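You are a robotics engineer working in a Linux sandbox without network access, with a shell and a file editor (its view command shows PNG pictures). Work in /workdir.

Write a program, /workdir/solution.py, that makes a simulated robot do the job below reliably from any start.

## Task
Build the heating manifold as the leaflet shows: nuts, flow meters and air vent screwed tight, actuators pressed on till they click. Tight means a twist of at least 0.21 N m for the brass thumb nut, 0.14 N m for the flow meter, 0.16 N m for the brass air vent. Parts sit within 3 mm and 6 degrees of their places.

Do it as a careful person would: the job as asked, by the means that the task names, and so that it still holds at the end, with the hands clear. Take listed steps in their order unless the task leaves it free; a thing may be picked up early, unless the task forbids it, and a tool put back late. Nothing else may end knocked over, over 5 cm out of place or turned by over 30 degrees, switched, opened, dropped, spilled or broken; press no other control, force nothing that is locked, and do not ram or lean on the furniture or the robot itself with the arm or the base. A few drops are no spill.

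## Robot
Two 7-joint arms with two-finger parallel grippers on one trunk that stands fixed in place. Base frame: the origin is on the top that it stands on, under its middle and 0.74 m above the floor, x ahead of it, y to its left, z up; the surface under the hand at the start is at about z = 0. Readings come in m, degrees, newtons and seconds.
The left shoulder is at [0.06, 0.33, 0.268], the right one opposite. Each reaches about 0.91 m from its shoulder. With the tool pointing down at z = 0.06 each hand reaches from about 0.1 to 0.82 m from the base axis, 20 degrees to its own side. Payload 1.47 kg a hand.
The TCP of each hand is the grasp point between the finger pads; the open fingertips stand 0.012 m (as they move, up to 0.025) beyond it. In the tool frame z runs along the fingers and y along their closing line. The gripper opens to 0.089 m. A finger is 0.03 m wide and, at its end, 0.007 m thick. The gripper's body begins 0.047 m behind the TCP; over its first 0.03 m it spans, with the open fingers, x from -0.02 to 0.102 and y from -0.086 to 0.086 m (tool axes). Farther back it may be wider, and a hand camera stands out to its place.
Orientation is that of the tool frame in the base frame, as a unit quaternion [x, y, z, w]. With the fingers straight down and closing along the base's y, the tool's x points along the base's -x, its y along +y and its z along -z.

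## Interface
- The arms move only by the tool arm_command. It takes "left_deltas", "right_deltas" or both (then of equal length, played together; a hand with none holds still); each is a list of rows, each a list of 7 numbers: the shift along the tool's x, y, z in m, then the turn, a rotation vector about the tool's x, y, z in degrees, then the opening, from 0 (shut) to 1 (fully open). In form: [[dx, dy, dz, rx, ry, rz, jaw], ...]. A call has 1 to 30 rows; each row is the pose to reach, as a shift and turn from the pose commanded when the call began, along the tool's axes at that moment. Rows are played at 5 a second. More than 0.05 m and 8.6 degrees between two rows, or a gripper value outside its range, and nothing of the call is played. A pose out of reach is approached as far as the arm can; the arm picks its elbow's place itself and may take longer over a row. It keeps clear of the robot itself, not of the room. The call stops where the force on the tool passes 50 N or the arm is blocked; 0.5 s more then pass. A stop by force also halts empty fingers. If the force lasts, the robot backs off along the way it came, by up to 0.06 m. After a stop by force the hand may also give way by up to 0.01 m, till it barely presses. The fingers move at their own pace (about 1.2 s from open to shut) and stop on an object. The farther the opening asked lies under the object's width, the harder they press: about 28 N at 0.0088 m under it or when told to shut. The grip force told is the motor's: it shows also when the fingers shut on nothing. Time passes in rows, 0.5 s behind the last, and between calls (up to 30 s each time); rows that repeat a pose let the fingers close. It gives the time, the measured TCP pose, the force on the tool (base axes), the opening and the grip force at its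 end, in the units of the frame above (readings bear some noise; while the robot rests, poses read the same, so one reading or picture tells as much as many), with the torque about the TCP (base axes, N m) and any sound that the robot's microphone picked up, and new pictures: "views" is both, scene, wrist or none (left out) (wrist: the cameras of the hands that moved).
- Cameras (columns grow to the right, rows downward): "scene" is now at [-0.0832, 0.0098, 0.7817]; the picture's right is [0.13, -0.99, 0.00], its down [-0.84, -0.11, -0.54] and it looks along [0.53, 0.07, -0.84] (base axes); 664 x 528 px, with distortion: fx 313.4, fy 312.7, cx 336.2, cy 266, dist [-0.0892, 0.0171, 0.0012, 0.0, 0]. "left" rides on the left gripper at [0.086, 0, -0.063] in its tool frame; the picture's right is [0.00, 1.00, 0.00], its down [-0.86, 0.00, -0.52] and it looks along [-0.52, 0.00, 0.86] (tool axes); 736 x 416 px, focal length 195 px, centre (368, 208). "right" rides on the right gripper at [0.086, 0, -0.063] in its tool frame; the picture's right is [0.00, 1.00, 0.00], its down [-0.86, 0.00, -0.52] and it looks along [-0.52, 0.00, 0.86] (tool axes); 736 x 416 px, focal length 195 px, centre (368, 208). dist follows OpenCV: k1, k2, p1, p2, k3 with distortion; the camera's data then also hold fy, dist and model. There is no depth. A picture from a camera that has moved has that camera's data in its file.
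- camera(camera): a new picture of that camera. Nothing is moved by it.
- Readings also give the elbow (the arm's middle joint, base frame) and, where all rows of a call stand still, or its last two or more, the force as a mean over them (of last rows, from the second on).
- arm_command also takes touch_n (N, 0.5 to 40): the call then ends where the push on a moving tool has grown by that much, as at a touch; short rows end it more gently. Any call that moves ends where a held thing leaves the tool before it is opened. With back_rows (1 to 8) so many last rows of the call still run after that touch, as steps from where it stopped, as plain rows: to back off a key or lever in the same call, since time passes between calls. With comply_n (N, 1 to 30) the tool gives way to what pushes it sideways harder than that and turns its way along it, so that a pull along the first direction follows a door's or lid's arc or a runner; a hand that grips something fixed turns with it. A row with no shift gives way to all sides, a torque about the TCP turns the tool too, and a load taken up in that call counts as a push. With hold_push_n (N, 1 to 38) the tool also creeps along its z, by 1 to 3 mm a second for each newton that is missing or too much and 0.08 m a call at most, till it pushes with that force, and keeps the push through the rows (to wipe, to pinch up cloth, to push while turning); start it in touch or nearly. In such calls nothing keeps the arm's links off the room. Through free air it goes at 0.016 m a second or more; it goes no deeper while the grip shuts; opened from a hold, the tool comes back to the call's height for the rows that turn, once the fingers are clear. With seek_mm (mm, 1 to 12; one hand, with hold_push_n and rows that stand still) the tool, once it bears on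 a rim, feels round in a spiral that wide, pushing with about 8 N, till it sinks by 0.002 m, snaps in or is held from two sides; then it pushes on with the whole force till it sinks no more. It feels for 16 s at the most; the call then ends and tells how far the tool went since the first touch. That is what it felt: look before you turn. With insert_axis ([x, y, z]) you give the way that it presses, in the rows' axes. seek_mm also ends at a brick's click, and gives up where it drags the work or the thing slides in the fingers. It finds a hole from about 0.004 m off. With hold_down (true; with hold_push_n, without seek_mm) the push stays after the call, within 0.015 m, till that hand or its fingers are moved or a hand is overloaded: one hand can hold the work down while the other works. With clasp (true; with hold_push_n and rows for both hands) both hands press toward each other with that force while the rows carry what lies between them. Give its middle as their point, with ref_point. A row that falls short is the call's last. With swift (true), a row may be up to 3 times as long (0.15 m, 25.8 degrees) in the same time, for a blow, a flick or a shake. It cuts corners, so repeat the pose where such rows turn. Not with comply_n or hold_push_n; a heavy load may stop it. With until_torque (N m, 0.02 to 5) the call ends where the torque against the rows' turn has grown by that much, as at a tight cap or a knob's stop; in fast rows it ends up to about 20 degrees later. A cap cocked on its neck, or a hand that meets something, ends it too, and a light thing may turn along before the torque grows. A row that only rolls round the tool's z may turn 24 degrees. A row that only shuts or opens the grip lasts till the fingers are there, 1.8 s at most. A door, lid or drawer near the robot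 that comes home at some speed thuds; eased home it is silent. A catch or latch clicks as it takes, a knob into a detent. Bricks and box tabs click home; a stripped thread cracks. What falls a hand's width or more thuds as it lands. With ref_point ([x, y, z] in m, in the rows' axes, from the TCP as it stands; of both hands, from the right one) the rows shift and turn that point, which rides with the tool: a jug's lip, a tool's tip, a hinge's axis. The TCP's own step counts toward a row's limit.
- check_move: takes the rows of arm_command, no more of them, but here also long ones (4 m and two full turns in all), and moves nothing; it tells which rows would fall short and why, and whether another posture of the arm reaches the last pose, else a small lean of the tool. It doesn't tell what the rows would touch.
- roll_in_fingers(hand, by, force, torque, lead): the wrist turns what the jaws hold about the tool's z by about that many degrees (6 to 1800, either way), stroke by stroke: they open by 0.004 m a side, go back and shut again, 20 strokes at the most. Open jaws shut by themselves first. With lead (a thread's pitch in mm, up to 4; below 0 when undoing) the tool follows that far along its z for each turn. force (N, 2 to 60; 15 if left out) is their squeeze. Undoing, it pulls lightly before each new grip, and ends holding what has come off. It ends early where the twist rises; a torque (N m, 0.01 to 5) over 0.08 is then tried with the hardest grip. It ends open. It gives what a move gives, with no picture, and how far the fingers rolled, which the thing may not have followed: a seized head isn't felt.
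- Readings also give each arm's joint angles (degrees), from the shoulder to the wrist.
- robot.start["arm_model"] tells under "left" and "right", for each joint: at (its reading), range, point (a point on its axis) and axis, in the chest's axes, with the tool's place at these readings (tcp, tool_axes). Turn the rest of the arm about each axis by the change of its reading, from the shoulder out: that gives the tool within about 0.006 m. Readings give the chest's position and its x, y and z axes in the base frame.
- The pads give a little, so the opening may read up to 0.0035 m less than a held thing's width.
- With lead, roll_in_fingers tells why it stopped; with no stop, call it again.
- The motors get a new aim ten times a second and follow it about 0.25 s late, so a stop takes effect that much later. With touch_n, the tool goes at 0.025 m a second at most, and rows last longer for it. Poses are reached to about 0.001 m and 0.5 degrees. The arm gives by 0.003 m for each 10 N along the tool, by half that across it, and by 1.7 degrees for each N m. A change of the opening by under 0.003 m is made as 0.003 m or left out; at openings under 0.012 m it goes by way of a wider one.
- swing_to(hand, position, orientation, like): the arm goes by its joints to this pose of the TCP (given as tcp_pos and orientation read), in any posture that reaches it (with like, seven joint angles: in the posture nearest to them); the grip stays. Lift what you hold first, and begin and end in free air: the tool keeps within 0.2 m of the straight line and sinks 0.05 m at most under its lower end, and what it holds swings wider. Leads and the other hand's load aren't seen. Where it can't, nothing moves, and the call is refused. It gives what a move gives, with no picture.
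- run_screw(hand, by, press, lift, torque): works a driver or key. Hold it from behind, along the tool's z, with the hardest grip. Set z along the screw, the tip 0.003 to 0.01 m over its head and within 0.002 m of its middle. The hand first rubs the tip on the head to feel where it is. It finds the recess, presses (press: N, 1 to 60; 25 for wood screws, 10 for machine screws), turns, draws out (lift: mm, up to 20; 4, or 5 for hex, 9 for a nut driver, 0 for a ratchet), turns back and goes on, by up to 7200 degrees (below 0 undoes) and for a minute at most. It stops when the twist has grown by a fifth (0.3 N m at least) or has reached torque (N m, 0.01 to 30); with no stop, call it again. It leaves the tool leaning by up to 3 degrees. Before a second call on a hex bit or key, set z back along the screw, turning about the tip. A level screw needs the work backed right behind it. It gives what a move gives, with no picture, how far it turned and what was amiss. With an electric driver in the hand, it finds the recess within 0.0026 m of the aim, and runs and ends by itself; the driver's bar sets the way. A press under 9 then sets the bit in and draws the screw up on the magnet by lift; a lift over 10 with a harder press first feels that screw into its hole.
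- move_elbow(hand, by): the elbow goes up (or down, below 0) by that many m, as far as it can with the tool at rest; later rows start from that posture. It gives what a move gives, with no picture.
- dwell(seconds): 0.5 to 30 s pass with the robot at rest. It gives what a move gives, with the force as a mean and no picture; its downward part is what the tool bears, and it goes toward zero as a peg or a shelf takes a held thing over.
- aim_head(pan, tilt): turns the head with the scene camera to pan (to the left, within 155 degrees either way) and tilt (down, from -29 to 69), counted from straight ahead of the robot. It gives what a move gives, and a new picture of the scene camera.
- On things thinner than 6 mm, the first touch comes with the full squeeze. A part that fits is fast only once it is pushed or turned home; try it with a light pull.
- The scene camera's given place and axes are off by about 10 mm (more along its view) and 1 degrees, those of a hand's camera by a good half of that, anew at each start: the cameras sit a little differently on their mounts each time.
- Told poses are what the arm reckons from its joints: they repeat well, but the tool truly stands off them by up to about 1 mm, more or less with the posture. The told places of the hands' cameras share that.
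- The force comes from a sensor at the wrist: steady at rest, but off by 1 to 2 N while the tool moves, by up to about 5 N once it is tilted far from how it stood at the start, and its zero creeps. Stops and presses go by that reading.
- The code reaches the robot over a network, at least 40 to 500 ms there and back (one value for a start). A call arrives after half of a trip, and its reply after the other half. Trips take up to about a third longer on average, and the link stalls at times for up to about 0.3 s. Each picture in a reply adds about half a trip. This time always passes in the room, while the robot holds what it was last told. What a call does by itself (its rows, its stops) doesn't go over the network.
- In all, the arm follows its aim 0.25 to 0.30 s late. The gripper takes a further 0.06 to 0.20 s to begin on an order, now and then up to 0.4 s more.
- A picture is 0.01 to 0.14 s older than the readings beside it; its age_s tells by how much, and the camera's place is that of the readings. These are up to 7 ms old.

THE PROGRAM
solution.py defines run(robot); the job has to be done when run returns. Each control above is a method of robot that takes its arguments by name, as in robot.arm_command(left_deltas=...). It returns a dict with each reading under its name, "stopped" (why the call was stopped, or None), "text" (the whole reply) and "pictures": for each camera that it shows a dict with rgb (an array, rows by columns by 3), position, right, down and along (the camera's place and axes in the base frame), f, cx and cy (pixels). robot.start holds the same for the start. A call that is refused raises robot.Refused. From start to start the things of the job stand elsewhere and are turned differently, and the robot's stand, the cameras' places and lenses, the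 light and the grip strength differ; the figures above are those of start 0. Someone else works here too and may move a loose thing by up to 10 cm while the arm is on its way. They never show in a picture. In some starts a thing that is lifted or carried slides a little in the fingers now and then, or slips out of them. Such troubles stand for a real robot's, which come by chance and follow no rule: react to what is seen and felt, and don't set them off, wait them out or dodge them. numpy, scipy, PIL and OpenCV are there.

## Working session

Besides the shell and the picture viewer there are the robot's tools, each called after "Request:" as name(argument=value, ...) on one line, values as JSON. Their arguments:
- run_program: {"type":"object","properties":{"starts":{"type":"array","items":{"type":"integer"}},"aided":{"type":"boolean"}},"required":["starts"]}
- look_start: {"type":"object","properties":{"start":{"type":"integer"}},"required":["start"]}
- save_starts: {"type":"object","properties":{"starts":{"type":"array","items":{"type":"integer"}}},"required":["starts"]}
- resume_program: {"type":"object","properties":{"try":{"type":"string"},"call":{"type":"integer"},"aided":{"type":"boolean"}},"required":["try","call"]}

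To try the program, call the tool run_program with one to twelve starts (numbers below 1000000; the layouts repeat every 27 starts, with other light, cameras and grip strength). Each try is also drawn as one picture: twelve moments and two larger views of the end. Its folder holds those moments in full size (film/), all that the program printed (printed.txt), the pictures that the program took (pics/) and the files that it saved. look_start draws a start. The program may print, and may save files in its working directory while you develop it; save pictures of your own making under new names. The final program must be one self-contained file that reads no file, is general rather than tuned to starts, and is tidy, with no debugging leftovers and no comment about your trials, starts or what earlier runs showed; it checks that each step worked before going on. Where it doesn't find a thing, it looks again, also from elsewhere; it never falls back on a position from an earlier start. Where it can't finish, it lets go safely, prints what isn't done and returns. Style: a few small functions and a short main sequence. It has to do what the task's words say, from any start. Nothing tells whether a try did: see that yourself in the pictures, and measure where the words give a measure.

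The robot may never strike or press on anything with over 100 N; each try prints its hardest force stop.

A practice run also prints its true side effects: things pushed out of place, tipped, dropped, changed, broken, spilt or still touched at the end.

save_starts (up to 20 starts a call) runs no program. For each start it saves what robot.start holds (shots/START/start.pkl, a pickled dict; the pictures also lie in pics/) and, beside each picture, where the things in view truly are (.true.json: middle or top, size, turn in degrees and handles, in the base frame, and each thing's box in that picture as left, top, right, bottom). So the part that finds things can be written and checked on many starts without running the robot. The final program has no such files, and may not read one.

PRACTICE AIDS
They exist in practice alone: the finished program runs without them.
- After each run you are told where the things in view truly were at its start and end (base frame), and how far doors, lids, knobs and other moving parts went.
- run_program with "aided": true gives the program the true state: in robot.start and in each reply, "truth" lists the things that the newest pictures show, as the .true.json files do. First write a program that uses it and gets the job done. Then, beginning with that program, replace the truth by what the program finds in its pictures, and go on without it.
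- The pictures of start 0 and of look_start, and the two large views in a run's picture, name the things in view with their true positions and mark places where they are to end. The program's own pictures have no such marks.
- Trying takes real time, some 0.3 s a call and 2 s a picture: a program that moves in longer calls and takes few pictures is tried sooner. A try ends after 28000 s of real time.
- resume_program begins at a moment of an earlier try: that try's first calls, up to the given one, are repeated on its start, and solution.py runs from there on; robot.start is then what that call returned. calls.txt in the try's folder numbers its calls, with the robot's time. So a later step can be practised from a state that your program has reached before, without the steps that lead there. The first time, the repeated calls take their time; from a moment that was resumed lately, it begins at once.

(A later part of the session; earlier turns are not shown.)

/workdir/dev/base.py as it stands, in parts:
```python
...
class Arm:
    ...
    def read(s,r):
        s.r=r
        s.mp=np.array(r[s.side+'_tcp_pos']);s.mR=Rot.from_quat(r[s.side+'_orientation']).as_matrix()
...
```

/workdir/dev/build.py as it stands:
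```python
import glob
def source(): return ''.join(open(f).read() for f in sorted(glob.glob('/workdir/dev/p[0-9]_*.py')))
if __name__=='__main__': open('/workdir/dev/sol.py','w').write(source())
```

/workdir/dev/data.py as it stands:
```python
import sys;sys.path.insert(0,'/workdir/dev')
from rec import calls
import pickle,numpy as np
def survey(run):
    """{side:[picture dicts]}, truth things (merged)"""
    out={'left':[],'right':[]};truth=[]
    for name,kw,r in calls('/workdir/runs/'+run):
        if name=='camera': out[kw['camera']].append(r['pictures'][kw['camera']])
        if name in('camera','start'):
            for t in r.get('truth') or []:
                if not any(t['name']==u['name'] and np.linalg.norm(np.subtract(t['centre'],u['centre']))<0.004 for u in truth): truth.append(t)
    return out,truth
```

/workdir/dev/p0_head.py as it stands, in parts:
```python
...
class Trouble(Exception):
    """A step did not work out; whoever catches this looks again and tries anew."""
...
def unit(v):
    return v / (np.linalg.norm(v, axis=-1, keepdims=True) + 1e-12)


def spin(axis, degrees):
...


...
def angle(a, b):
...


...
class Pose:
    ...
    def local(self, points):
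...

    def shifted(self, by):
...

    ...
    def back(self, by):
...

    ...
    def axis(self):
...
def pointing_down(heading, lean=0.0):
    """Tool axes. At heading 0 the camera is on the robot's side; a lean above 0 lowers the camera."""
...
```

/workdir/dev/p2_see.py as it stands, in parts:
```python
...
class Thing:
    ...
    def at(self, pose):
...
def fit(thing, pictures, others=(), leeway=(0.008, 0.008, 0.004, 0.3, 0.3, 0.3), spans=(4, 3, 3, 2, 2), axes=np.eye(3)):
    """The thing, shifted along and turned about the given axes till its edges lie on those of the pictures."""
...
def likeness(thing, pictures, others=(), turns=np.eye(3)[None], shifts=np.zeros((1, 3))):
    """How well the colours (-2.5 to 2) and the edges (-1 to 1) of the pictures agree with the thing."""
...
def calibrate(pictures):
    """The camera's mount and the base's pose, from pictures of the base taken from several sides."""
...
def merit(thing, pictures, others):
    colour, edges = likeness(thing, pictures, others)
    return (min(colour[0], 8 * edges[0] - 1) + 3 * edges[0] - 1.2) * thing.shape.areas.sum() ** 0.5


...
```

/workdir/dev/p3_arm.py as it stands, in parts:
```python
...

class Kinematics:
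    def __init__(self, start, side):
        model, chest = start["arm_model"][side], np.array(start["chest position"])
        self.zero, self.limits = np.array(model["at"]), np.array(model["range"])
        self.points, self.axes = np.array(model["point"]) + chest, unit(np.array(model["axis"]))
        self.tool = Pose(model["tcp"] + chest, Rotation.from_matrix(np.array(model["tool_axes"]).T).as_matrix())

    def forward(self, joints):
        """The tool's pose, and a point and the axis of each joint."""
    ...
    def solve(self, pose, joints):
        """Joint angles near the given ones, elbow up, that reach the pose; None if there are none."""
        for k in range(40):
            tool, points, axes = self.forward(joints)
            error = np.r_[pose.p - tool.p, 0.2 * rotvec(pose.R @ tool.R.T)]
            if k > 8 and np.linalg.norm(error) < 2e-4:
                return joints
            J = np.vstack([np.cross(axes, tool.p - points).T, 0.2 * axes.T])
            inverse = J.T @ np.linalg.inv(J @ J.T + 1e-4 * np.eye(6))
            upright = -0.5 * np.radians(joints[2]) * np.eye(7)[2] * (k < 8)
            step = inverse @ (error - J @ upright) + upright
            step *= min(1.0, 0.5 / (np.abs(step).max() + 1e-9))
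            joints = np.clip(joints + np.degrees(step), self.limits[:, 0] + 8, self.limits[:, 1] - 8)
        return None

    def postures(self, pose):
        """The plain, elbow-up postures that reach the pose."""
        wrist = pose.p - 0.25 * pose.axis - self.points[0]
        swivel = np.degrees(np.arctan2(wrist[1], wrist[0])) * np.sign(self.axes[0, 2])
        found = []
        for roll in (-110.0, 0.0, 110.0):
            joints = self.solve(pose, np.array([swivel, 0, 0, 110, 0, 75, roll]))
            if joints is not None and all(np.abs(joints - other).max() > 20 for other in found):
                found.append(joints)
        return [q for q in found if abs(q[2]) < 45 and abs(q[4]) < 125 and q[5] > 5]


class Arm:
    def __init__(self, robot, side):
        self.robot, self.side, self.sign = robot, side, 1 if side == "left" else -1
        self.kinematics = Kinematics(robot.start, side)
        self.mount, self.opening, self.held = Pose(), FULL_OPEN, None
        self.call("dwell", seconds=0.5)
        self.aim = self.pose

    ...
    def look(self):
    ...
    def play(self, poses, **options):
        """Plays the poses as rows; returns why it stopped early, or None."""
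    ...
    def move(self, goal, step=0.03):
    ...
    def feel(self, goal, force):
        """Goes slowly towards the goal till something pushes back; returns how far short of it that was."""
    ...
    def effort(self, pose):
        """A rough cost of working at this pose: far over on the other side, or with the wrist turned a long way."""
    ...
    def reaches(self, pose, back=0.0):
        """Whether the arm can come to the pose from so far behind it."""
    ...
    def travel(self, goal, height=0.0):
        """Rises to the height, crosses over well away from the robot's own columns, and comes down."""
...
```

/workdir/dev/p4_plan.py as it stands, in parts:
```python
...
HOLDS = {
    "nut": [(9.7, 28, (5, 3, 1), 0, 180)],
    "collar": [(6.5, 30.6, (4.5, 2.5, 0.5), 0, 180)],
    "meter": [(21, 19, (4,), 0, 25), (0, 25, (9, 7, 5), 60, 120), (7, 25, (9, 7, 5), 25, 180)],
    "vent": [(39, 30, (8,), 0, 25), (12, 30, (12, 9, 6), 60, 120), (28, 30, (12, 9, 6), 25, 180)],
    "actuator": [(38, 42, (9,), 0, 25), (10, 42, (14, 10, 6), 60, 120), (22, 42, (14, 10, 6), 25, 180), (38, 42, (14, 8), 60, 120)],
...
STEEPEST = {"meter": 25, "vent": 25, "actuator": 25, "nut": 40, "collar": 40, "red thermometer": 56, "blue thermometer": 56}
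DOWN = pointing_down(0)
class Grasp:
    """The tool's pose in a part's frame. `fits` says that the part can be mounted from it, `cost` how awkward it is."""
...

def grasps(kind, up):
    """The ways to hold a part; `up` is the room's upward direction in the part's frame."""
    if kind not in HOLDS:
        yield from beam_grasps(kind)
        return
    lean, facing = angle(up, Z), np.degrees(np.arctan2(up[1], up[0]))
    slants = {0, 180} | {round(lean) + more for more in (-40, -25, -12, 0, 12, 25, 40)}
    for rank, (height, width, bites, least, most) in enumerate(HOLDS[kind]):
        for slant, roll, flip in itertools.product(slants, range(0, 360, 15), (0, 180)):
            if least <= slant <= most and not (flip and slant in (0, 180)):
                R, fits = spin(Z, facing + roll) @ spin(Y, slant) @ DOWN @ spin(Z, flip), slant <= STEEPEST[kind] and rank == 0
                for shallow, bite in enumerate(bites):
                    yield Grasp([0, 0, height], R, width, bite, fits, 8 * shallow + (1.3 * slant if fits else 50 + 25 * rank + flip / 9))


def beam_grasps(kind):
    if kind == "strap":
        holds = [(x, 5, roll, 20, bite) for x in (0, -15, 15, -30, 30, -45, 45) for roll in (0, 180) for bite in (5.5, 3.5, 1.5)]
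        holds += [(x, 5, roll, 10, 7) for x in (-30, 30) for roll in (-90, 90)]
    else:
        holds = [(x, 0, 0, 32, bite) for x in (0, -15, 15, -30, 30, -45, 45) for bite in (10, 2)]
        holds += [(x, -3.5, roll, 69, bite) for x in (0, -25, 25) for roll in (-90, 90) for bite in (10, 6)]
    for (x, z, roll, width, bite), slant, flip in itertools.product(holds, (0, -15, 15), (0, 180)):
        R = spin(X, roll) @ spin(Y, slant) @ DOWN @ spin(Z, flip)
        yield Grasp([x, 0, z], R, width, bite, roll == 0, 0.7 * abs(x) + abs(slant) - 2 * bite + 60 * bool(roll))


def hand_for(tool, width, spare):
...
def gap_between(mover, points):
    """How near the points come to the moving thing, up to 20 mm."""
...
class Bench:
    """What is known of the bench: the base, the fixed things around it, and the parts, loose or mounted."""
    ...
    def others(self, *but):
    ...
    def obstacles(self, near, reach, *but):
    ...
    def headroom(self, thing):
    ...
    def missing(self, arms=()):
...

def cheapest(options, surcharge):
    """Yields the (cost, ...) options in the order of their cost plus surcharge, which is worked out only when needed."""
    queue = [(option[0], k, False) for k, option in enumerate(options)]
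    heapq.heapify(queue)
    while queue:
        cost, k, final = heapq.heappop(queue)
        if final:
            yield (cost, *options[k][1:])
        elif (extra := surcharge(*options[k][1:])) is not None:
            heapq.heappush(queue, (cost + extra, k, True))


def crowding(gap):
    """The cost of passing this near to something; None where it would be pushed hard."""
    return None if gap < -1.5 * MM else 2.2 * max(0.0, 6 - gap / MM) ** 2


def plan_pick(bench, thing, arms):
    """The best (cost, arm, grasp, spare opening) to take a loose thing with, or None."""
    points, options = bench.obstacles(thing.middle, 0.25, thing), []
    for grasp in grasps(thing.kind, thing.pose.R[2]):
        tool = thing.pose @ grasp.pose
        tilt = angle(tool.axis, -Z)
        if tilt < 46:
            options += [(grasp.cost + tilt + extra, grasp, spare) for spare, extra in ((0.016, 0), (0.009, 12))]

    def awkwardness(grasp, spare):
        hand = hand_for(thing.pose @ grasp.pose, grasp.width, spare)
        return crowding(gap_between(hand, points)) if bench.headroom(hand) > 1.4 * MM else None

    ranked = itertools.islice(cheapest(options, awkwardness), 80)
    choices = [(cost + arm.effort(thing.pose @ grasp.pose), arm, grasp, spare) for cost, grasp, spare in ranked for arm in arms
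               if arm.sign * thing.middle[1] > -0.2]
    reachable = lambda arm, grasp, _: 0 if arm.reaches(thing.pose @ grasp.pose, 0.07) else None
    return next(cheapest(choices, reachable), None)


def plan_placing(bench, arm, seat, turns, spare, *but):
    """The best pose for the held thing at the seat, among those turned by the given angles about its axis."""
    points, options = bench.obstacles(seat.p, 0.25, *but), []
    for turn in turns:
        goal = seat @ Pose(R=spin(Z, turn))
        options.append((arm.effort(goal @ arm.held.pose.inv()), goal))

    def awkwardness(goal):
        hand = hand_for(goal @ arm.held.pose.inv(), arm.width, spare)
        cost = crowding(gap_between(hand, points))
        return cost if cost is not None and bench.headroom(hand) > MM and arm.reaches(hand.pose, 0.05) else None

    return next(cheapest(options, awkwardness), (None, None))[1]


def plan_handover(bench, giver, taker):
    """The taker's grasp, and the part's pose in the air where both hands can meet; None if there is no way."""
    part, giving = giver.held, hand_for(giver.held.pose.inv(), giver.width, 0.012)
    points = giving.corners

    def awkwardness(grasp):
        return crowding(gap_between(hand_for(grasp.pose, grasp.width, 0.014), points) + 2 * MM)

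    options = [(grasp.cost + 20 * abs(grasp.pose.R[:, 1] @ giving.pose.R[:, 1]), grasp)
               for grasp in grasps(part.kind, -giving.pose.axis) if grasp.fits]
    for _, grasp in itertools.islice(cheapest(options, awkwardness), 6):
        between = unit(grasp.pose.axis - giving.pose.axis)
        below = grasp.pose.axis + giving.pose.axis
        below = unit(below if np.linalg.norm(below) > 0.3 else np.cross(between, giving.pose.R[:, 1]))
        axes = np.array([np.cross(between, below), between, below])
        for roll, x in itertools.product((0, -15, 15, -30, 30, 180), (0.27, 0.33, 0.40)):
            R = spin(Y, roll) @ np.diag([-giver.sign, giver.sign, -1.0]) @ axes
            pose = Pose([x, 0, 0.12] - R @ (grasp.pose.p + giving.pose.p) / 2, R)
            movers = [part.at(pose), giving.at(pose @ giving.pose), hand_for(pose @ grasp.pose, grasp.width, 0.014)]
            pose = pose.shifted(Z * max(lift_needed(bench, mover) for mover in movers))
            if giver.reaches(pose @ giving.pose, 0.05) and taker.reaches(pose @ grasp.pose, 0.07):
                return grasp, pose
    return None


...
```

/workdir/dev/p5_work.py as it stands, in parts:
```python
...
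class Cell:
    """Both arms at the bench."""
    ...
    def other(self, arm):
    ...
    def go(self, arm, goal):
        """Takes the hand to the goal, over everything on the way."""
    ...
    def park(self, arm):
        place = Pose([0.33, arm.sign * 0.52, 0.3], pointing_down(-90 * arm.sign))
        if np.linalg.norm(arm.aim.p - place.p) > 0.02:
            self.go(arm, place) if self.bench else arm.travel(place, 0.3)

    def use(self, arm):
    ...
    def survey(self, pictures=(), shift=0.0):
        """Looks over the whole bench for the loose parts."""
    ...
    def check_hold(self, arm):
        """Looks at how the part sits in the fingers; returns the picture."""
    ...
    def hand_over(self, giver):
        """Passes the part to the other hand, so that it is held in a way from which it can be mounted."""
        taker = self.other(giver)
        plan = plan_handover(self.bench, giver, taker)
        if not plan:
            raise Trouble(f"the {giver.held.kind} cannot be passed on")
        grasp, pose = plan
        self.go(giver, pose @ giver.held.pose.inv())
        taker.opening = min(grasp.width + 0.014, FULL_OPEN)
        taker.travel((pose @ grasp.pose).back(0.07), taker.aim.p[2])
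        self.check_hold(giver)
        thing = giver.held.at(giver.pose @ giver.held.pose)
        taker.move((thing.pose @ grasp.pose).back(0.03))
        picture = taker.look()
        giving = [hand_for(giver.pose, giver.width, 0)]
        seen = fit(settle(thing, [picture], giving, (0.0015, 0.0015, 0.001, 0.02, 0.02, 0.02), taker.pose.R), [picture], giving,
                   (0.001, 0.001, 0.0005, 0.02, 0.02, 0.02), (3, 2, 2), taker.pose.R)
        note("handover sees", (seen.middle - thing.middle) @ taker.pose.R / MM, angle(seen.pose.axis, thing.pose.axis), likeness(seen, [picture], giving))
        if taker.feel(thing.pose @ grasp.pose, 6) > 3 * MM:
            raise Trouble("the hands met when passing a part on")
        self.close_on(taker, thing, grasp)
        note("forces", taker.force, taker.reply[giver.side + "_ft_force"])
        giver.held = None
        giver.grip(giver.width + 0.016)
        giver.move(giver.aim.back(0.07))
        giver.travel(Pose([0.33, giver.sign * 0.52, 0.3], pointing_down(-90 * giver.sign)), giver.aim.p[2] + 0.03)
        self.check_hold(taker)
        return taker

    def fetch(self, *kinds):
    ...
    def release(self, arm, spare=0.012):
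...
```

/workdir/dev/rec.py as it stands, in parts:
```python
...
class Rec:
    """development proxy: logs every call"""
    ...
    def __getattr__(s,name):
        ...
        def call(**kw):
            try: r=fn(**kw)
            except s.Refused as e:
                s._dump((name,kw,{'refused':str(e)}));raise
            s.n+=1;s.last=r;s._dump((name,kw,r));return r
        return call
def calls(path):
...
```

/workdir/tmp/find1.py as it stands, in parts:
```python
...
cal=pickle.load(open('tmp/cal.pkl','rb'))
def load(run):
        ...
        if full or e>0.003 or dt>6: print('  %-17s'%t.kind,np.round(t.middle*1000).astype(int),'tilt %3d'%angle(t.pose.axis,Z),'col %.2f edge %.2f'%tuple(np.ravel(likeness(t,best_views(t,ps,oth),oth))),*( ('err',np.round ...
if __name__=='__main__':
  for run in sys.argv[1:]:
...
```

```bash
cd /workdir; sed -i 's/return (min(colour\[0\], 8 \* edges\[0\] - 1) + 3 \* edges\[0\] - 1.2)/return (min(colour[0] + 3 * edges[0] - 1.2, 11 * edges[0] - 2.2, 6 * colour[0] - 1.5))/' dev/p2_see.py; grep -n "return (min(colour" dev/p2_see.py
cat > dev/p6_job.py <<'E'


# ---------------------------------------------------------------- the job

def mounted(cell, kind):
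    return next(thing for thing in cell.bench.mounted if thing.kind == kind)


def lower_onto(cell, arm, seat, turns, above, force, *support):
    """Lowers the held part onto its seat till it bears; returns how high above the seat that is."""
    goal = plan_placing(cell.bench, arm, seat, turns, 0.010)
    if goal is None:
        raise Trouble(f"there is no room to set the {arm.held.kind} down")
    tool = lambda height: goal.shifted(Z * height) @ arm.held.pose.inv()
    cell.go(arm, tool(above))
    picture = cell.check_hold(arm)
    for thing in support:
        seen = fit(thing, [picture], [arm.held.at(picture.tool @ arm.held.pose)] + cell.bench.others(thing), (0.002, 0.002, 0.0003, 0.002, 0.002, 0.01), (3, 2, 2))
        note("support", (seen.pose(thing.pose.local(seat.p)) - seat.p) / MM)
    arm.move(tool(above))
    arm.feel(tool(-0.008), force)
    height = (arm.pose @ arm.held.pose).p[2] - seat.p[2]
    note("bears at", height / MM, arm.force)
    return height


def let_go(cell, arm, rise=0.07):
    thing = cell.release(arm)
    arm.move(arm.aim.back(rise), 0.02)
    return thing


def refit(cell, arm, thing, leeway):
    pictures = [arm.look()]
    seen = fit(thing, pictures, cell.bench.others(thing), leeway)
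    note("refit", thing.kind, seen.middle / MM, (seen.middle - thing.middle) / MM, likeness(seen, pictures, cell.bench.others(thing)))
    return seen


def lay_bar(cell):
    kinds = [kind for kind in ("red bar", "blue bar") if all(thing.kind != kind for thing in cell.bench.mounted)]
    arm = cell.fetch(*kinds)
    seat = cell.bench.base @ Pose([0.045 if arm.held.kind == "red bar" else -0.045, 0, 0.046], spin(Z, -90))
    lower_onto(cell, arm, seat, [0], 0.035, 10, cell.bench.fixed[0])
    bar = let_go(cell, arm, 0.09).at(seat)
    cell.bench.mounted.append(refit(cell, arm, bar, (0.0005, 0.003, 0.0003, 0.003, 0.01, 0.003)))


def lay_strap(cell, y):
    arm = cell.fetch("strap")
    seat = cell.bench.base @ Pose([0, y * MM, 0.0625])
    lower_onto(cell, arm, seat, [0, 180], 0.04, 6, cell.bench.fixed[0])
    cell.bench.mounted.append(let_go(cell, arm).at(seat))


def screw_on(cell, kind, seat, above, torque, support):
    arm = cell.fetch(kind)
    lower_onto(cell, arm, seat, range(0, 360, 15), above, 5, support)
    for _ in range(8):
        arm.call("roll_in_fingers", hand=arm.side, by=720, force=20, torque=torque, lead=1.0)
        arm.aim, arm.opening = arm.pose, arm.width
        note("roll", (arm.pose @ arm.held.pose).p[2] / MM - seat.p[2] / MM, arm.reply["text"].split("head pan")[1][15:], arm.reply["stopped"])
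        arm.robot.camera(camera=arm.side)
        if "fingers rolled: 720" not in arm.reply["text"]:
            break
    cell.bench.mounted.append(let_go(cell, arm).at(seat))
    arm.look()


def press_on(cell, kind, seat, above, force, support):
    arm = cell.fetch(kind)
    lower_onto(cell, arm, seat, range(0, 360, 15), above, 5, support)
    arm.look()
    for push in force:
        arm.play([arm.aim] * 8, hold_push_n=push)
        note("press", push, (arm.pose @ arm.held.pose).p[2] / MM - seat.p[2] / MM, arm.force, arm.reply["text"].split("head pan")[1][15:], arm.reply["stopped"])
    cell.bench.mounted.append(let_go(cell, arm).at(seat))
    arm.look()


def on_bar(cell, colour, x, z):
    return mounted(cell, colour + " bar").pose @ Pose([x * MM, 0, z * MM])


def run(robot):
    cell = Cell(robot)
    cell.survey(cell.calibrate())
    note("found", [(t.kind, np.round(t.middle / MM).tolist()) for t in cell.bench.loose], cell.bench.missing())
    base = cell.bench.base
    steps = [lambda: lay_bar(cell)] * 2 + [lambda y=y: lay_strap(cell, y) for y in (STUD, -STUD)]
    steps += [lambda y=y: screw_on(cell, "nut", base @ Pose([0, y * MM, 0.0725]), 0.03, 0.3, cell.bench.fixed[0]) for y in (STUD, -STUD)]
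    steps += [lambda x=x: screw_on(cell, "meter", on_bar(cell, "red", x, 19), 0.025, 0.2, mounted(cell, "red bar")) for x in PORTS]
    steps += [lambda x=x: press_on(cell, "collar", on_bar(cell, "red", x, 34), 0.06, [8, 15], mounted(cell, "red bar")) for x in PORTS]
    steps += [lambda: screw_on(cell, "vent", on_bar(cell, "red", VENT_PORT, 19), 0.025, 0.23, mounted(cell, "red bar"))]
    steps += [lambda x=x: press_on(cell, "actuator", on_bar(cell, "blue", x, 19), 0.028, [10, 20, 30, 38], mounted(cell, "blue bar")) for x in PORTS]
    steps += [lambda c=c: press_on(cell, c + " thermometer", on_bar(cell, c, WELL, 16), 0.035, [8, 15, 25], mounted(cell, c + " bar")) for c in ("red", "blue")]
    for k, step in enumerate(steps):
        note("=== step", k)
        step()
    for arm in cell.arms:
        cell.park(arm)
E
cat > dev/harness.py <<'E'
"""development wrapper: runs the built source with call logging and notes"""
import sys,time,traceback,pickle,numpy as np
sys.path.insert(0,'/workdir/dev')
from rec import Rec
import build
def launch(robot,entry='run',extra=''):
    src=build.source()+extra;open('src.py','w').write(src)
    g={'__name__':'sol'};exec(compile(src,'src.py','exec'),g)
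    robot=Rec(robot);f=open('notes.txt','w')
    def fmt(w):
        if isinstance(w,(np.ndarray,tuple)):
            try: a=np.ravel(w).astype(float);return str(np.round(a,3 if np.abs(a).max()<1 else 2 if np.abs(a).max()<3 else 1).tolist())
            except Exception: pass
        return '%.3g'%w if isinstance(w,float) else str(w).replace('\n',' | ')
    def note(*words): f.write('[%d %.0fs] '%(robot.n,robot.time)+' '.join(map(fmt,words))+'\n');f.flush()
    g['note']=note;g['ROBOT']=robot
    try: g[entry](robot)
    except Exception:
        note('EXC',traceback.format_exc());print(traceback.format_exc()[-400:])
    print('calls',robot.n,'sim %.0f real %.0f cpu %.0f'%(robot.time,time.time()-robot.t0,time.process_time()))
E
python - <<'E'
s=open('/workdir/dev/rec.py').read()
s=s.replace("s.n=0;","s.n=0;s.time=0;").replace("s.last=r;","s.last=r;s.time=r.get('time',s.time);")
open('/workdir/dev/rec.py','w').write(s)
E
cat > solution.py <<'E'
import sys; sys.path.insert(0,'/workdir/dev')
import harness
def run(robot): harness.launch(robot)
E
cat > tmp/plan1.py <<'E'
exec(open('tmp/find1.py').read().split("if __name__")[0])
class Fake:
    Refused=Exception
    def __init__(s,n): s.start=pickle.load(open('shots/%d/start.pkl'%n,'rb'))
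    def dwell(s,**k): return s.start
for n in (3,5,6,15):
    run='009_start%d'%n
    c=Cell(Fake(n));c.bench=bench=Bench(Pose(*cal[run,'left'][2:]))
    bench.loose=[Thing(k,Pose(p,R)) for k,p,R in pickle.load(open('tmp/found_%s.pkl'%run,'rb'))]
    for t in bench.loose:
        t0=time.time();pl=plan_pick(bench,t,c.arms);msg=''
        if not pl: print(n,t.kind,'NONE',time.time()-t0);continue
        cost,arm,g,spare=pl;tool=t.pose@g.pose;t1=time.time()
        if not g.fits:
            arm.held=t.at(g.pose.inv());arm.width=g.width;h=plan_handover(bench,arm,c.other(arm));arm.held=None
            msg='NO HANDOVER' if not h else 'ho at %s giver %s taker %s cost %d %.1fs'%(h[1].p.round(2),(h[1]@g.pose).axis.round(1),(h[1]@h[0].pose).axis.round(1),h[0].cost,time.time()-t1)
        if cost>30 and n in(3,5,15) or 'NO' in msg: print(n,t.kind,arm.side,'cost %d/%d tilt %d spare %.0f %.1fs'%(cost,g.cost,angle(tool.axis,-Z),spare*1000,t1-t0),msg)
E
python tmp/plan1.py
```

```text
324:    return (min(colour[0] + 3 * edges[0] - 1.2, 11 * edges[0] - 2.2, 6 * colour[0] - 1.5)) * thing.shape.areas.sum() ** 0.5
3 blue bar left cost 138/80 tilt 13 spare 16 0.3s ho at [ 0.27 -0.    0.11] giver [ 0.  -0.7 -0.7] taker [ 0.   0.7 -0.7] cost -9 0.1s
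3 actuator right cost 100/83 tilt 15 spare 16 0.4s ho at [ 0.27 -0.02  0.1 ] giver [ 0.   0.7 -0.7] taker [ 0.  -0.7 -0.7] cost 0 0.1s
3 actuator right cost 209/133 tilt 0 spare 9 0.6s NO HANDOVER
3 vent right cost 80/75 tilt 0 spare 16 0.2s ho at [ 0.27 -0.02  0.09] giver [-0.   0.7 -0.7] taker [ 0.  -0.7 -0.7] cost 0 0.1s
3 nut NONE 2.0425257682800293
3 meter right cost 82/75 tilt 0 spare 16 0.2s ho at [ 0.27 -0.01  0.1 ] giver [ 0.   0.7 -0.7] taker [ 0.  -0.7 -0.7] cost 0 0.1s
3 meter left cost 85/75 tilt 0 spare 16 0.2s ho at [0.27 0.01 0.1 ] giver [ 0.  -0.7 -0.7] taker [-0.   0.7 -0.7] cost 0 0.0s
3 meter right cost 96/75 tilt 12 spare 16 0.3s ho at [ 0.27 -0.01  0.1 ] giver [-0.   0.7 -0.7] taker [ 0.  -0.7 -0.7] cost 0 0.1s
3 nut NONE 1.7844407558441162
5 red bar left cost 46/40 tilt 4 spare 16 0.0s ho at [0.25 0.   0.11] giver [-0.  -0.7 -0.7] taker [-0.   0.7 -0.7] cost 26 0.1s
5 actuator right cost 83/75 tilt 0 spare 16 0.2s ho at [ 0.27 -0.02  0.09] giver [ 0.   0.7 -0.7] taker [ 0.  -0.7 -0.7] cost 0 0.1s
5 actuator right cost 84/75 tilt 0 spare 16 0.2s ho at [ 0.27 -0.02  0.09] giver [-0.   0.7 -0.7] taker [ 0.  -0.7 -0.7] cost 0 0.1s
5 vent right cost 77/75 tilt 0 spare 16 0.3s ho at [ 0.27 -0.02  0.09] giver [ 0.   0.7 -0.7] taker [ 0.  -0.7 -0.7] cost 0 0.1s
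5 blue thermometer right cost 66/19 tilt 39 spare 16 0.1s 
5 collar NONE 0.6681451797485352
5 nut left cost 62/35 tilt 24 spare 16 0.1s 
5 meter right cost 94/75 tilt 13 spare 16 0.3s ho at [ 0.27 -0.01  0.1 ] giver [ 0.   0.8 -0.6] taker [ 0.  -0.8 -0.6] cost 0 0.1s
5 meter NONE 1.827763319015503
5 meter right cost 191/91 tilt 14 spare 16 0.3s ho at [ 0.27 -0.01  0.1 ] giver [-0.   0.7 -0.7] taker [ 0.  -0.7 -0.7] cost 0 0.1s
6 actuator right cost 127/125 tilt 0 spare 16 0.6s NO HANDOVER
6 collar NONE 1.7775564193725586
6 nut NONE 1.8202311992645264
6 meter right cost 121/83 tilt 25 spare 16 0.9s NO HANDOVER
15 actuator right cost 140/116 tilt 15 spare 16 0.5s NO HANDOVER
15 actuator right cost 91/75 tilt 11 spare 16 0.3s ho at [ 0.27 -0.02  0.1 ] giver [ 0.   0.8 -0.6] taker [ 0.  -0.8 -0.6] cost 0 0.1s
15 actuator right cost 80/75 tilt 0 spare 16 0.2s NO HANDOVER
15 blue thermometer right cost 66/66 tilt 0 spare 16 0.2s ho at [ 0.27 -0.02  0.15] giver [-0.  1.  0.] taker [-0. -1.  0.] cost 0 0.1s
15 vent left cost 94/75 tilt 0 spare 16 0.3s ho at [0.27 0.02 0.1 ] giver [ 0.  -0.8 -0.6] taker [-0.   0.8 -0.6] cost 0 0.0s
15 nut NONE 2.083723545074463
15 meter NONE 0.9091281890869141
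15 meter right cost 83/75 tilt 0 spare 16 0.3s ho at [ 0.27 -0.01  0.1 ] giver [ 0.   0.7 -0.7] taker [ 0.  -0.7 -0.7] cost 0 0.1s
15 meter right cost 100/75 tilt 11 spare 16 0.4s ho at [ 0.27 -0.01  0.1 ] giver [-0.   0.8 -0.6] taker [ 0.  -0.8 -0.6] cost 0 0.1s
```

```bash
cd /workdir; cat > tmp/reach.py <<'E'
import sys,time,pickle;sys.path.insert(0,'dev')
import build;exec(build.source())
s=pickle.load(open('shots/3/start.pkl','rb'));k=Kinematics(s,'right');print(k.limits.tolist(),k.zero)
tool,P,A=k.forward(np.array([0,0,0,110,0,70,0.]));print(P.round(3).tolist(),A.round(2).tolist(),tool.p.round(3),tool.axis.round(2))
for z in (0.035,0.1,0.15):
  for x in np.arange(0.16,0.26,0.015):
    q=k.postures(Pose([x,-0.31,z],pointing_down(90)));print(z,round(x,3),np.round(q[0]).tolist() if q else None)
E
python tmp/reach.py
```

```text
[[-175.0, 175.0], [-116.0, 118.0], [-175.0, 175.0], [-3.0, 181.0], [-175.0, 175.0], [-95.0, 178.0], [-175.0, 175.0]] [ 105.23  -44.16  -84.63  108.9   -44.78   80.18 -147.62]
[[0.06, -0.33, 0.268], [0.06, -0.33, 0.268], [0.06, -0.33, 0.561], [0.112, -0.33, 0.561], [0.461, -0.33, 0.516], [0.461, -0.33, 0.516], [0.537, -0.33, 0.419]] [[0.0, 0.0, 1.0], [0.0, 1.0, 0.0], [0.0, 0.0, 1.0], [0.0, 1.0, 0.0], [0.94, 0.0, -0.34], [0.0, 1.0, 0.0], [0.0, 0.0, -1.0]] [ 0.537 -0.33   0.27 ] [ 0.  0. -1.]
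0.035 0.16 None
0.035 0.175 None
0.035 0.19 None
0.035 0.205 None
0.035 0.22 None
0.035 0.235 None
0.035 0.25 None
0.1 0.16 None
0.1 0.175 None
0.1 0.19 None
0.1 0.205 None
0.1 0.22 None
0.1 0.235 None
0.1 0.25 None
0.15 0.16 None
0.15 0.175 None
0.15 0.19 None
0.15 0.205 None
0.15 0.22 None
0.15 0.235 None
0.15 0.25 None
```

```bash
cd /workdir; python - <<'E'
s=open('/workdir/dev/p4_plan.py').read()
a=s.index('def plan_pick(');b=s.index('def plan_placing(')
s=s[:a]+'''def plan_pick(bench, thing, arms):
    """The best (cost, arm, grasp, spare opening) to take a loose thing with, or None."""
    points, options = bench.obstacles(thing.middle, 0.25, thing), []
    for grasp in grasps(thing.kind, thing.pose.R[2]):
        tool = thing.pose @ grasp.pose
        tilt = angle(tool.axis, -Z)
        for arm in arms if tilt < 46 else ():
            if arm.sign * tool.p[1] > -0.25 and arm.kinematics.within_reach(tool):
                cost = grasp.cost + tilt + arm.effort(tool)
                options += [(cost, arm, grasp, 0.016), (cost + 12, arm, grasp, 0.009)]

    def awkwardness(arm, grasp, spare):
        hand = hand_for(thing.pose @ grasp.pose, grasp.width, spare)
        return crowding(gap_between(hand, points)) if bench.headroom(hand) > 1.4 * MM else None

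    def detour(arm, grasp, _):
        if arm.reaches(thing.pose @ grasp.pose, 0.07):
            return 0 if grasp.fits or next(taking_grasps(thing.kind, grasp.pose, grasp.width), None) else 60

    return next(cheapest(list(itertools.islice(cheapest(options, awkwardness), 24)), detour), None)


'''+s[b:]
a=s.index('def plan_handover(');b=s.index('        between = unit(')
s=s[:a]+'''def taking_grasps(kind, giving, width):
    """The grasps, best first, from which a part can be mounted and that leave room for the hand that gives it."""
    points = hand_for(giving, width, 0.012).corners
    options = [(grasp.cost + 20 * abs(grasp.pose.R[:, 1] @ giving.R[:, 1]), grasp) for grasp in grasps(kind, -giving.axis, True)]
    options = sorted(options, key=lambda option: option[0])[:120]
    room = lambda grasp: crowding(gap_between(hand_for(grasp.pose, grasp.width, 0.014), points) + 1.5 * MM)
    return (grasp for cost, grasp in cheapest(options, room) if cost < 90)


def plan_handover(bench, giver, taker):
    """The taker's grasp, and the part's pose in the air where both hands can meet; None if there is no way."""
    part, giving = giver.held, hand_for(giver.held.pose.inv(), giver.width, 0.012)
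    for grasp in itertools.islice(taking_grasps(part.kind, giving.pose, giver.width), 6):
'''+s[b:]
a=s.index('def grasps(');b=s.index('def beam_grasps(')
s=s[:a]+'''def grasps(kind, up, fitting=False):
    """The ways to hold a part, or only those that it can be mounted from; `up` is given in the part's frame."""
    found = round_grasps(kind, up, fitting) if kind in ROUND else beam_grasps(kind)
    return [grasp for grasp in found if grasp.fits or not fitting]


def round_grasps(kind, up, fitting):
    lean, facing = round(angle(up, Z)), np.degrees(np.arctan2(up[1], up[0]))
    slants = {0, 12, 24} if fitting else {0, 180} | {lean + more for more in (-40, -25, -12, 0, 12, 25, 40)}
    for rank, (height, width, bites, least, most) in enumerate(HOLDS[kind]):
        for slant, roll, flip in itertools.product(slants, range(0, 360, 15), (0, 180)):
            if least <= slant <= most and not (flip and slant in (0, 180)):
                R, fits = spin(Z, facing + roll) @ spin(Y, slant) @ DOWN @ spin(Z, flip), slant <= STEEPEST[kind] and rank == 0
                cost = 1.3 * slant if fits else 50 + 25 * rank + flip / 9 + 0.8 * max(0, 90 - slant)
                for shallow, bite in enumerate(bites if R[:, 2] @ up < -0.69 or fitting else ()):
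                    yield Grasp([0, 0, height], R, width, bite, fits, cost + 8 * shallow)


'''+s[b:]
open('/workdir/dev/p4_plan.py','w').write(s)
s=open('/workdir/dev/p3_arm.py').read()
s=s.replace("self.limits[:, 0] + 8, self.limits[:, 1] - 8)","self.limits[:, 0] + MARGINS, self.limits[:, 1] - MARGINS)")
s=s.replace("class Kinematics:","MARGINS = np.array([8, 8, 8, 4, 8, 8, 8])\n\n\nclass Kinematics:")
s=s.replace('''    def postures(self, pose):
        """The plain, elbow-up postures that reach the pose."""
        wrist = pose.p - 0.25 * pose.axis - self.points[0]
''','''    def wrist(self, pose):
        """About where the wrist's middle stands from the shoulder: behind the tool and a little to the robot's side."""
        behind = pose.p - 0.246 * pose.axis - self.points[0]
        across = np.array([-behind[1], behind[0], 0])
        return behind - 0.076 * unit(np.cross(pose.axis, across))

    def within_reach(self, pose):
        return 0.16 < np.linalg.norm(self.wrist(pose)) < 0.63

    def postures(self, pose):
        """The plain, elbow-up postures that reach the pose."""
        wrist = pose.p - 0.25 * pose.axis - self.points[0]
''')
open('/workdir/dev/p3_arm.py','w').write(s)
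E
python - <<'E'
import sys,pickle;sys.path.insert(0,'/workdir/dev')
import build;exec(build.source())
s=pickle.load(open('/workdir/shots/3/start.pkl','rb'));k=Kinematics(s,'right')
for q in ([0,0,0,110,0,70,0.],[40,10,0,150,20,60,0]):
    tool,P,A=k.forward(np.array(q,float));print(k.wrist(tool),P[4]-P[0])
E
python tmp/plan1.py | grep -E "NO|cost [0-9]{3}|5 "
```

```text
[4.00776586e-01 1.17370821e-04 2.47891155e-01] [4.00876685e-01 5.70810433e-05 2.48683750e-01]
[ 0.2281274   0.17778656 -0.01835907] [ 0.22407729  0.18813161 -0.01594546]
3 actuator right cost 100/83 tilt 15 spare 16 0.3s ho at [ 0.27 -0.02  0.1 ] giver [ 0.   0.7 -0.7] taker [ 0.  -0.7 -0.7] cost 0 0.0s
3 actuator right cost 240/153 tilt 0 spare 9 1.2s ho at [ 0.4  -0.03  0.13] giver [-0.   0.7 -0.7] taker [ 0.  -0.7 -0.7] cost 0 0.1s
3 vent right cost 80/75 tilt 0 spare 16 0.2s ho at [ 0.27 -0.02  0.09] giver [ 0.   0.7 -0.7] taker [ 0.  -0.7 -0.7] cost 0 0.1s
3 meter right cost 82/75 tilt 0 spare 16 0.2s ho at [ 0.27 -0.01  0.1 ] giver [ 0.   0.7 -0.7] taker [ 0.  -0.7 -0.7] cost 0 0.0s
3 meter left cost 85/75 tilt 0 spare 16 0.1s ho at [0.27 0.01 0.1 ] giver [ 0.  -0.7 -0.7] taker [-0.   0.7 -0.7] cost 0 0.0s
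3 meter right cost 84/75 tilt 0 spare 16 0.1s ho at [ 0.27 -0.01  0.1 ] giver [-0.   0.7 -0.7] taker [ 0.  -0.7 -0.7] cost 0 0.0s
3 nut right cost 75/48 tilt 25 spare 16 0.1s 
5 red bar left cost 46/40 tilt 4 spare 16 0.1s ho at [0.25 0.   0.11] giver [-0.  -0.7 -0.7] taker [-0.   0.7 -0.7] cost 26 0.1s
5 actuator right cost 83/75 tilt 0 spare 16 0.1s ho at [ 0.27 -0.02  0.09] giver [ 0.   0.7 -0.7] taker [ 0.  -0.7 -0.7] cost 0 0.1s
5 actuator right cost 84/75 tilt 0 spare 16 0.2s ho at [ 0.27 -0.02  0.09] giver [-0.   0.7 -0.7] taker [ 0.  -0.7 -0.7] cost 0 0.1s
5 vent right cost 77/75 tilt 0 spare 16 0.2s ho at [ 0.27 -0.02  0.09] giver [ 0.   0.7 -0.7] taker [ 0.  -0.7 -0.7] cost 0 0.1s
5 blue thermometer right cost 66/19 tilt 39 spare 16 0.1s 
5 collar NONE 0.05017209053039551
5 nut left cost 62/35 tilt 24 spare 16 0.1s 
5 meter right cost 94/75 tilt 13 spare 16 0.1s ho at [ 0.27 -0.01  0.1 ] giver [ 0.   0.8 -0.6] taker [ 0.  -0.8 -0.6] cost 0 0.0s
5 meter right cost 116/91 tilt 19 spare 16 0.1s ho at [ 0.27 -0.01  0.1 ] giver [-0.   0.7 -0.7] taker [ 0.  -0.7 -0.7] cost 0 0.0s
5 meter right cost 191/91 tilt 14 spare 16 0.3s ho at [ 0.27 -0.01  0.1 ] giver [-0.   0.7 -0.7] taker [ 0.  -0.7 -0.7] cost 0 0.0s
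15 actuator right cost 140/116 tilt 19 spare 16 0.5s ho at [ 0.27 -0.02  0.09] giver [-0.   0.8 -0.6] taker [ 0.  -0.8 -0.6] cost 0 0.0s
15 actuator right cost 91/75 tilt 11 spare 16 0.2s ho at [ 0.27 -0.02  0.1 ] giver [ 0.   0.8 -0.6] taker [ 0.  -0.8 -0.6] cost 0 0.1s
15 actuator right cost 95/90 tilt 0 spare 16 0.3s ho at [ 0.27 -0.01  0.09] giver [ 0.   0.7 -0.7] taker [-0.  -0.7 -0.7] cost 15 0.2s
15 blue thermometer right cost 66/66 tilt 0 spare 16 0.2s ho at [ 0.27 -0.02  0.15] giver [-0.  1.  0.] taker [-0. -1.  0.] cost 0 0.0s
15 vent right cost 91/91 tilt 0 spare 16 0.1s ho at [ 0.27 -0.02  0.09] giver [-0.   0.8 -0.6] taker [ 0.  -0.8 -0.6] cost 0 0.0s
15 nut NONE 0.1330552101135254
15 meter NONE 0.04496192932128906
15 meter right cost 83/75 tilt 0 spare 16 0.1s ho at [ 0.27 -0.01  0.1 ] giver [ 0.   0.7 -0.7] taker [ 0.  -0.7 -0.7] cost 0 0.0s
15 meter right cost 100/75 tilt 11 spare 16 0.1s ho at [ 0.27 -0.01  0.1 ] giver [-0.   0.8 -0.6] taker [ 0.  -0.8 -0.6] cost 0 0.0s
```

```bash
cd /workdir; cat > tmp/reach.py <<'E'
import sys,time,pickle;sys.path.insert(0,'dev')
import build;exec(build.source())
s=pickle.load(open('shots/3/start.pkl','rb'));k=Kinematics(s,'right')
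for p in ([0.217,-0.293,0.035],[0.158,-0.259,0.03],[0.035,-0.094,0.03]):
 for tilt in (0,12,25,35,45):
    u=unit(np.array(p)[:2]-[0.06,-0.33]);R=spin([-u[1],u[0],0],tilt)@pointing_down(90);pose=Pose(p,R)
    q=k.postures(pose);print(p,tilt,round(np.linalg.norm(k.wrist(pose)),3),np.round(q[0]).tolist() if q else None,[k.solve(pose.back(0.07),j) is not None for j in q])
E
python tmp/reach.py
```

```text
[0.217, -0.293, 0.035] 0 0.086 None []
[0.217, -0.293, 0.035] 12 0.14 None []
[0.217, -0.293, 0.035] 25 0.198 [12.0, -15.0, 1.0, 169.0, 0.0, 51.0, 103.0] [True]
[0.217, -0.293, 0.035] 35 0.24 [13.0, -4.0, 1.0, 160.0, 0.0, 59.0, 103.0] [True]
[0.217, -0.293, 0.035] 45 0.282 [13.0, 6.0, 0.0, 152.0, -0.0, 67.0, 103.0] [True]
[0.158, -0.259, 0.03] 0 0.046 None []
[0.158, -0.259, 0.03] 12 0.1 None []
[0.158, -0.259, 0.03] 25 0.157 [34.0, -23.0, 3.0, 176.0, 1.0, 51.0, 125.0] [True]
[0.158, -0.259, 0.03] 35 0.2 [34.0, -10.0, 2.0, 168.0, 0.0, 57.0, 126.0] [True]
[0.158, -0.259, 0.03] 45 0.241 [35.0, 2.0, 1.0, 160.0, -0.0, 63.0, 126.0] [True]
[0.035, -0.094, 0.03] 0 0.162 [106.0, -19.0, -13.0, 175.0, -11.0, 23.0, -167.0] [True]
[0.035, -0.094, 0.03] 12 0.215 None []
[0.035, -0.094, 0.03] 25 0.273 None []
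[0.035, -0.094, 0.03] 35 0.316 None []
[0.035, -0.094, 0.03] 45 0.358 None []
```

```bash
cd /workdir; python - <<'E'
s=open('/workdir/dev/p4_plan.py').read()
a=s.index('def cheapest(');b=s.index('def crowding(')
s=s[:a]+'''def cheapest(options, *surcharges):
    """Yields the (cost, ...) options, cheapest first. Each surcharge is worked out only when needed; None rules an option out."""
    queue = [(option[0], k, 0) for k, option in enumerate(options)]
    heapq.heapify(queue)
    while queue:
        cost, k, stage = heapq.heappop(queue)
        if stage == len(surcharges):
            yield (cost, *options[k][1:])
        elif (extra := surcharges[stage](*options[k][1:])) is not None:
            heapq.heappush(queue, (cost + extra, k, stage + 1))


'''+s[b:]
s=s.replace("next(cheapest(list(itertools.islice(cheapest(options, awkwardness), 24)), detour), None)","next(cheapest(options, awkwardness, detour), None)")
open('/workdir/dev/p4_plan.py','w').write(s)
s=open('/workdir/dev/p3_arm.py').read()
s=s.replace("return 0.16 < np.linalg.norm(self.wrist(pose)) < 0.63","wrist = self.wrist(pose)\n        return 0.16 < np.linalg.norm(wrist) < 0.63 and wrist[:2] @ (pose.p - self.points[0])[:2] > 0")
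open('/workdir/dev/p3_arm.py','w').write(s)
s=open('/workdir/tmp/plan1.py').read()
s=s.replace("    for t in bench.loose:\n","    for t in sorted(bench.loose,key=lambda t:list(PARTS).index(t.kind)):\n").replace("pl=plan_pick(bench,t,c.arms);","pl=plan_pick(bench,t,c.arms);bench.loose.remove(t);")
open('/workdir/tmp/plan1.py','w').write(s)
E
python tmp/plan1.py | grep -E "NO|cost [0-9]{3}|nut|collar"
```

```text
3 nut left cost 87/48 tilt 24 spare 16 0.2s 
3 nut right cost 75/48 tilt 25 spare 16 0.1s 
3 actuator right cost 100/83 tilt 15 spare 16 0.3s ho at [ 0.27 -0.02  0.1 ] giver [ 0.   0.7 -0.7] taker [ 0.  -0.7 -0.7] cost 0 0.0s
3 actuator right cost 240/153 tilt 0 spare 9 1.0s ho at [ 0.4  -0.03  0.13] giver [-0.   0.7 -0.7] taker [ 0.  -0.7 -0.7] cost 0 0.1s
5 nut left cost 62/35 tilt 24 spare 16 0.1s 
5 meter right cost 116/91 tilt 19 spare 16 0.1s ho at [ 0.27 -0.01  0.1 ] giver [-0.   0.7 -0.7] taker [ 0.  -0.7 -0.7] cost 0 0.0s
5 meter right cost 191/91 tilt 14 spare 16 0.3s ho at [ 0.27 -0.01  0.1 ] giver [-0.   0.7 -0.7] taker [ 0.  -0.7 -0.7] cost 0 0.0s
5 collar NONE 0.07040166854858398
15 nut left cost 76/48 tilt 24 spare 16 0.1s 
15 meter NONE 0.0456850528717041
15 meter right cost 100/75 tilt 11 spare 16 0.1s ho at [ 0.27 -0.01  0.1 ] giver [-0.   0.8 -0.6] taker [ 0.  -0.8 -0.6] cost 0 0.0s
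15 actuator right cost 140/116 tilt 19 spare 16 0.5s ho at [ 0.27 -0.02  0.09] giver [-0.   0.8 -0.6] taker [ 0.  -0.8 -0.6] cost 0 0.0s
```

```bash
cd /workdir; python - <<'E'
s=open('/workdir/dev/p4_plan.py').read()
s=s.replace("if arm.sign * tool.p[1] > -0.25 and","if arm.sign * tool.p[1] > -0.4 and")
open('/workdir/dev/p4_plan.py','w').write(s)
s=open('/workdir/dev/p5_work.py').read()
s=s.replace('''        place = Pose([0.33, arm.sign * 0.52, 0.3], pointing_down(-90 * arm.sign))
        if np.linalg.norm(arm.aim.p - place.p) > 0.02:
            self.go(arm, place) if self.bench else arm.travel(place, 0.3)
''','''        if np.linalg.norm(arm.aim.p - arm.home.p) > 0.02:
            arm.travel(arm.home, arm.home.p[2])
''')
s=s.replace("        giver.travel(Pose([0.33, giver.sign * 0.52, 0.3], pointing_down(-90 * giver.sign)), giver.aim.p[2] + 0.03)\n","        self.park(giver)\n")
open('/workdir/dev/p5_work.py','w').write(s)
s=open('/workdir/dev/p3_arm.py').read()
s=s.replace("        self.call(\"dwell\"","        self.home = Pose([0.16, 0.55 * self.sign, 0.3], pointing_down(180))\n        self.call(\"dwell\"")
open('/workdir/dev/p3_arm.py','w').write(s)
s=open('/workdir/dev/p6_job.py').read()
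s=s.replace('''    cell = Cell(robot)
    cell.survey(cell.calibrate())
''','''    cell = Cell(robot)
    first = restore(cell)
    if first is None:
        cell.survey(cell.calibrate())
''').replace('''        note("=== step", k)
        step()''','''        if k >= (first or 0):
            checkpoint(cell, k)
            step()''')
open('/workdir/dev/p6_job.py','w').write(s)
s=open('/workdir/dev/harness.py').read()
s=s.replace("def launch(robot,entry='run',extra=''):","def launch(robot,entry='run',extra='',resume=None):")
s=s.replace("    g['note']=note;","""    P=lambda q:(q.p,q.R);T=lambda ts:[(t.kind,*P(t.pose)) for t in ts]
    def checkpoint(cell,k):
        note('=== step',k)
        pickle.dump(dict(k=k,n=robot.n,model=robot.start['arm_model'],chest=robot.start['chest position'],base=P(cell.bench.base),loose=T(cell.bench.loose),mounted=T(cell.bench.mounted),
            arms=[dict(mount=P(a.mount),opening=a.opening) for a in cell.arms]),open('state_%s.pkl'%k,'wb'))
    st=pickle.load(open('/workdir/runs/%s/state_%s.pkl'%resume,'rb')) if resume else None
    if st: robot.start=dict(robot.start,arm_model=st['model']);robot.start['chest position']=st['chest'];robot.n=st['n']
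    def restore(cell):
        if not st: return None
        Pose,Thing=g['Pose'],g['Thing'];cell.bench=g['Bench'](Pose(*st['base']))
        for key in('loose','mounted'): setattr(cell.bench,key,[Thing(k,Pose(p,R)) for k,p,R in st[key]])
        for a,d in zip(cell.arms,st['arms']): a.mount=Pose(*d['mount']);a.opening=d['opening']
        return st['k']
    g['checkpoint']=checkpoint;g['restore']=restore
    g['note']=note;""")
open('/workdir/dev/harness.py','w').write(s)
E
python tmp/plan1.py | grep -E "NO|cost [0-9]{3}|nut|collar"
```

```text
3 nut right cost 40/0 tilt 0 spare 16 0.1s 
3 nut left cost 35/0 tilt 0 spare 16 0.1s 
3 actuator right cost 100/83 tilt 15 spare 16 0.3s ho at [ 0.27 -0.02  0.1 ] giver [ 0.   0.7 -0.7] taker [ 0.  -0.7 -0.7] cost 0 0.1s
3 actuator right cost 240/153 tilt 0 spare 9 1.2s ho at [ 0.4  -0.03  0.13] giver [-0.   0.7 -0.7] taker [ 0.  -0.7 -0.7] cost 0 0.1s
5 nut left cost 62/35 tilt 24 spare 16 0.1s 
5 meter right cost 116/91 tilt 19 spare 16 0.1s ho at [ 0.27 -0.01  0.1 ] giver [-0.   0.7 -0.7] taker [ 0.  -0.7 -0.7] cost 0 0.0s
5 meter right cost 191/91 tilt 14 spare 16 0.4s ho at [ 0.27 -0.01  0.1 ] giver [-0.   0.7 -0.7] taker [ 0.  -0.7 -0.7] cost 0 0.0s
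5 collar left cost 97/39 tilt 13 spare 16 0.2s 
15 nut right cost 34/0 tilt 0 spare 16 0.1s 
15 meter left cost 133/79 tilt 11 spare 16 0.2s ho at [0.27 0.01 0.1 ] giver [-0.  -0.7 -0.7] taker [ 0.   0.7 -0.7] cost 0 0.2s
15 meter right cost 100/75 tilt 11 spare 16 0.1s ho at [ 0.27 -0.01  0.1 ] giver [-0.   0.8 -0.6] taker [ 0.  -0.8 -0.6] cost 0 0.0s
15 actuator right cost 140/116 tilt 19 spare 16 0.4s ho at [ 0.27 -0.02  0.09] giver [-0.   0.8 -0.6] taker [ 0.  -0.8 -0.6] cost 0 0.0s
```

Request:
run_program(starts=[0], aided=true)

```text
start 0: the program ran to its end; ended at 63 s after 24 calls; force stops 0; side effects: none; picture: runs/010_start0/film.png
truly, at the start (base frame, m): red flow bar middle [0.485, 0.441, 0.047], turned 11.0 degrees; blue return bar middle [0.286, 0.373, 0.047], turned 90.0 degrees; clamp strap middle [0.199, 0.256, 0.012], turned -159.0 degrees; clamp strap middle [0.245, -0.055, 0.014], turned 65.0 degrees; red lock collar middle [0.194, -0.279, 0.011], turned -122.0 degrees; red lock collar middle [0.417, -0.375, 0.016], turned 8.0 degrees; red lock collar middle [0.534, -0.372, 0.016], turned -156.0 degrees; red thermometer middle [0.358, -0.29, 0.025], turned -60.0 degrees; blue thermometer middle [0.313, -0.394, 0.012], turned 174.0 degrees; brass thumb nut middle [0.195, 0.089, 0.009], turned -163.0 degrees; brass thumb nut middle [0.209, -0.198, 0.016], turned -128.0 degrees; flow meter middle [0.531, -0.31, 0.02], turned -157.0 degrees; flow meter middle [0.365, -0.143, 0.02], turned -143.0 degrees; flow meter middle [0.464, -0.362, 0.02], turned 99.0 degrees; brass air vent middle [0.248, -0.394, 0.02], turned -60.0 degrees; white actuator middle [0.334, -0.208, 0.03], turned 87.0 degrees
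truly, at the end (base frame, m): red flow bar middle [0.485, 0.441, 0.047], turned 11.0 degrees; blue return bar middle [0.286, 0.373, 0.047], turned 90.0 degrees; clamp strap middle [0.199, 0.256, 0.012], turned -159.0 degrees; clamp strap middle [0.245, -0.055, 0.014], turned 65.0 degrees; red lock collar middle [0.194, -0.279, 0.011], turned -122.0 degrees; red lock collar middle [0.417, -0.375, 0.016], turned 8.0 degrees; red lock collar middle [0.534, -0.372, 0.016], turned -156.0 degrees; red thermometer middle [0.358, -0.29, 0.025], turned -60.0 degrees; blue thermometer middle [0.313, -0.394, 0.012], turned 174.0 degrees; brass thumb nut middle [0.195, 0.089, 0.009], turned -163.0 degrees; brass thumb nut middle [0.209, -0.198, 0.016], turned -128.0 degrees; flow meter middle [0.531, -0.31, 0.02], turned -157.0 degrees; flow meter middle [0.365, -0.143, 0.02], turned -143.0 degrees; flow meter middle [0.464, -0.362, 0.02], turned 99.0 degrees; brass air vent middle [0.248, -0.394, 0.02], turned -60.0 degrees; white actuator middle [0.334, -0.208, 0.03], turned 87.0 degrees
Traceback (most recent call last):
  File "/workdir/dev/harness.py", line 31, in launch
    try: g[entry](robot)
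         ~~~~~~~~^^^^^^^
  File "src.py", line 1336, in run
    cell.survey(cell.calibrate())
                ~~~~~~~~~~~~~~^^
  File "src.py", line 1111, in calibrate
    raise Trouble("the base was not seen clearly")
sol.Trouble: the base was not seen clearly

calls 24 sim 62 real 67 cpu 2
```

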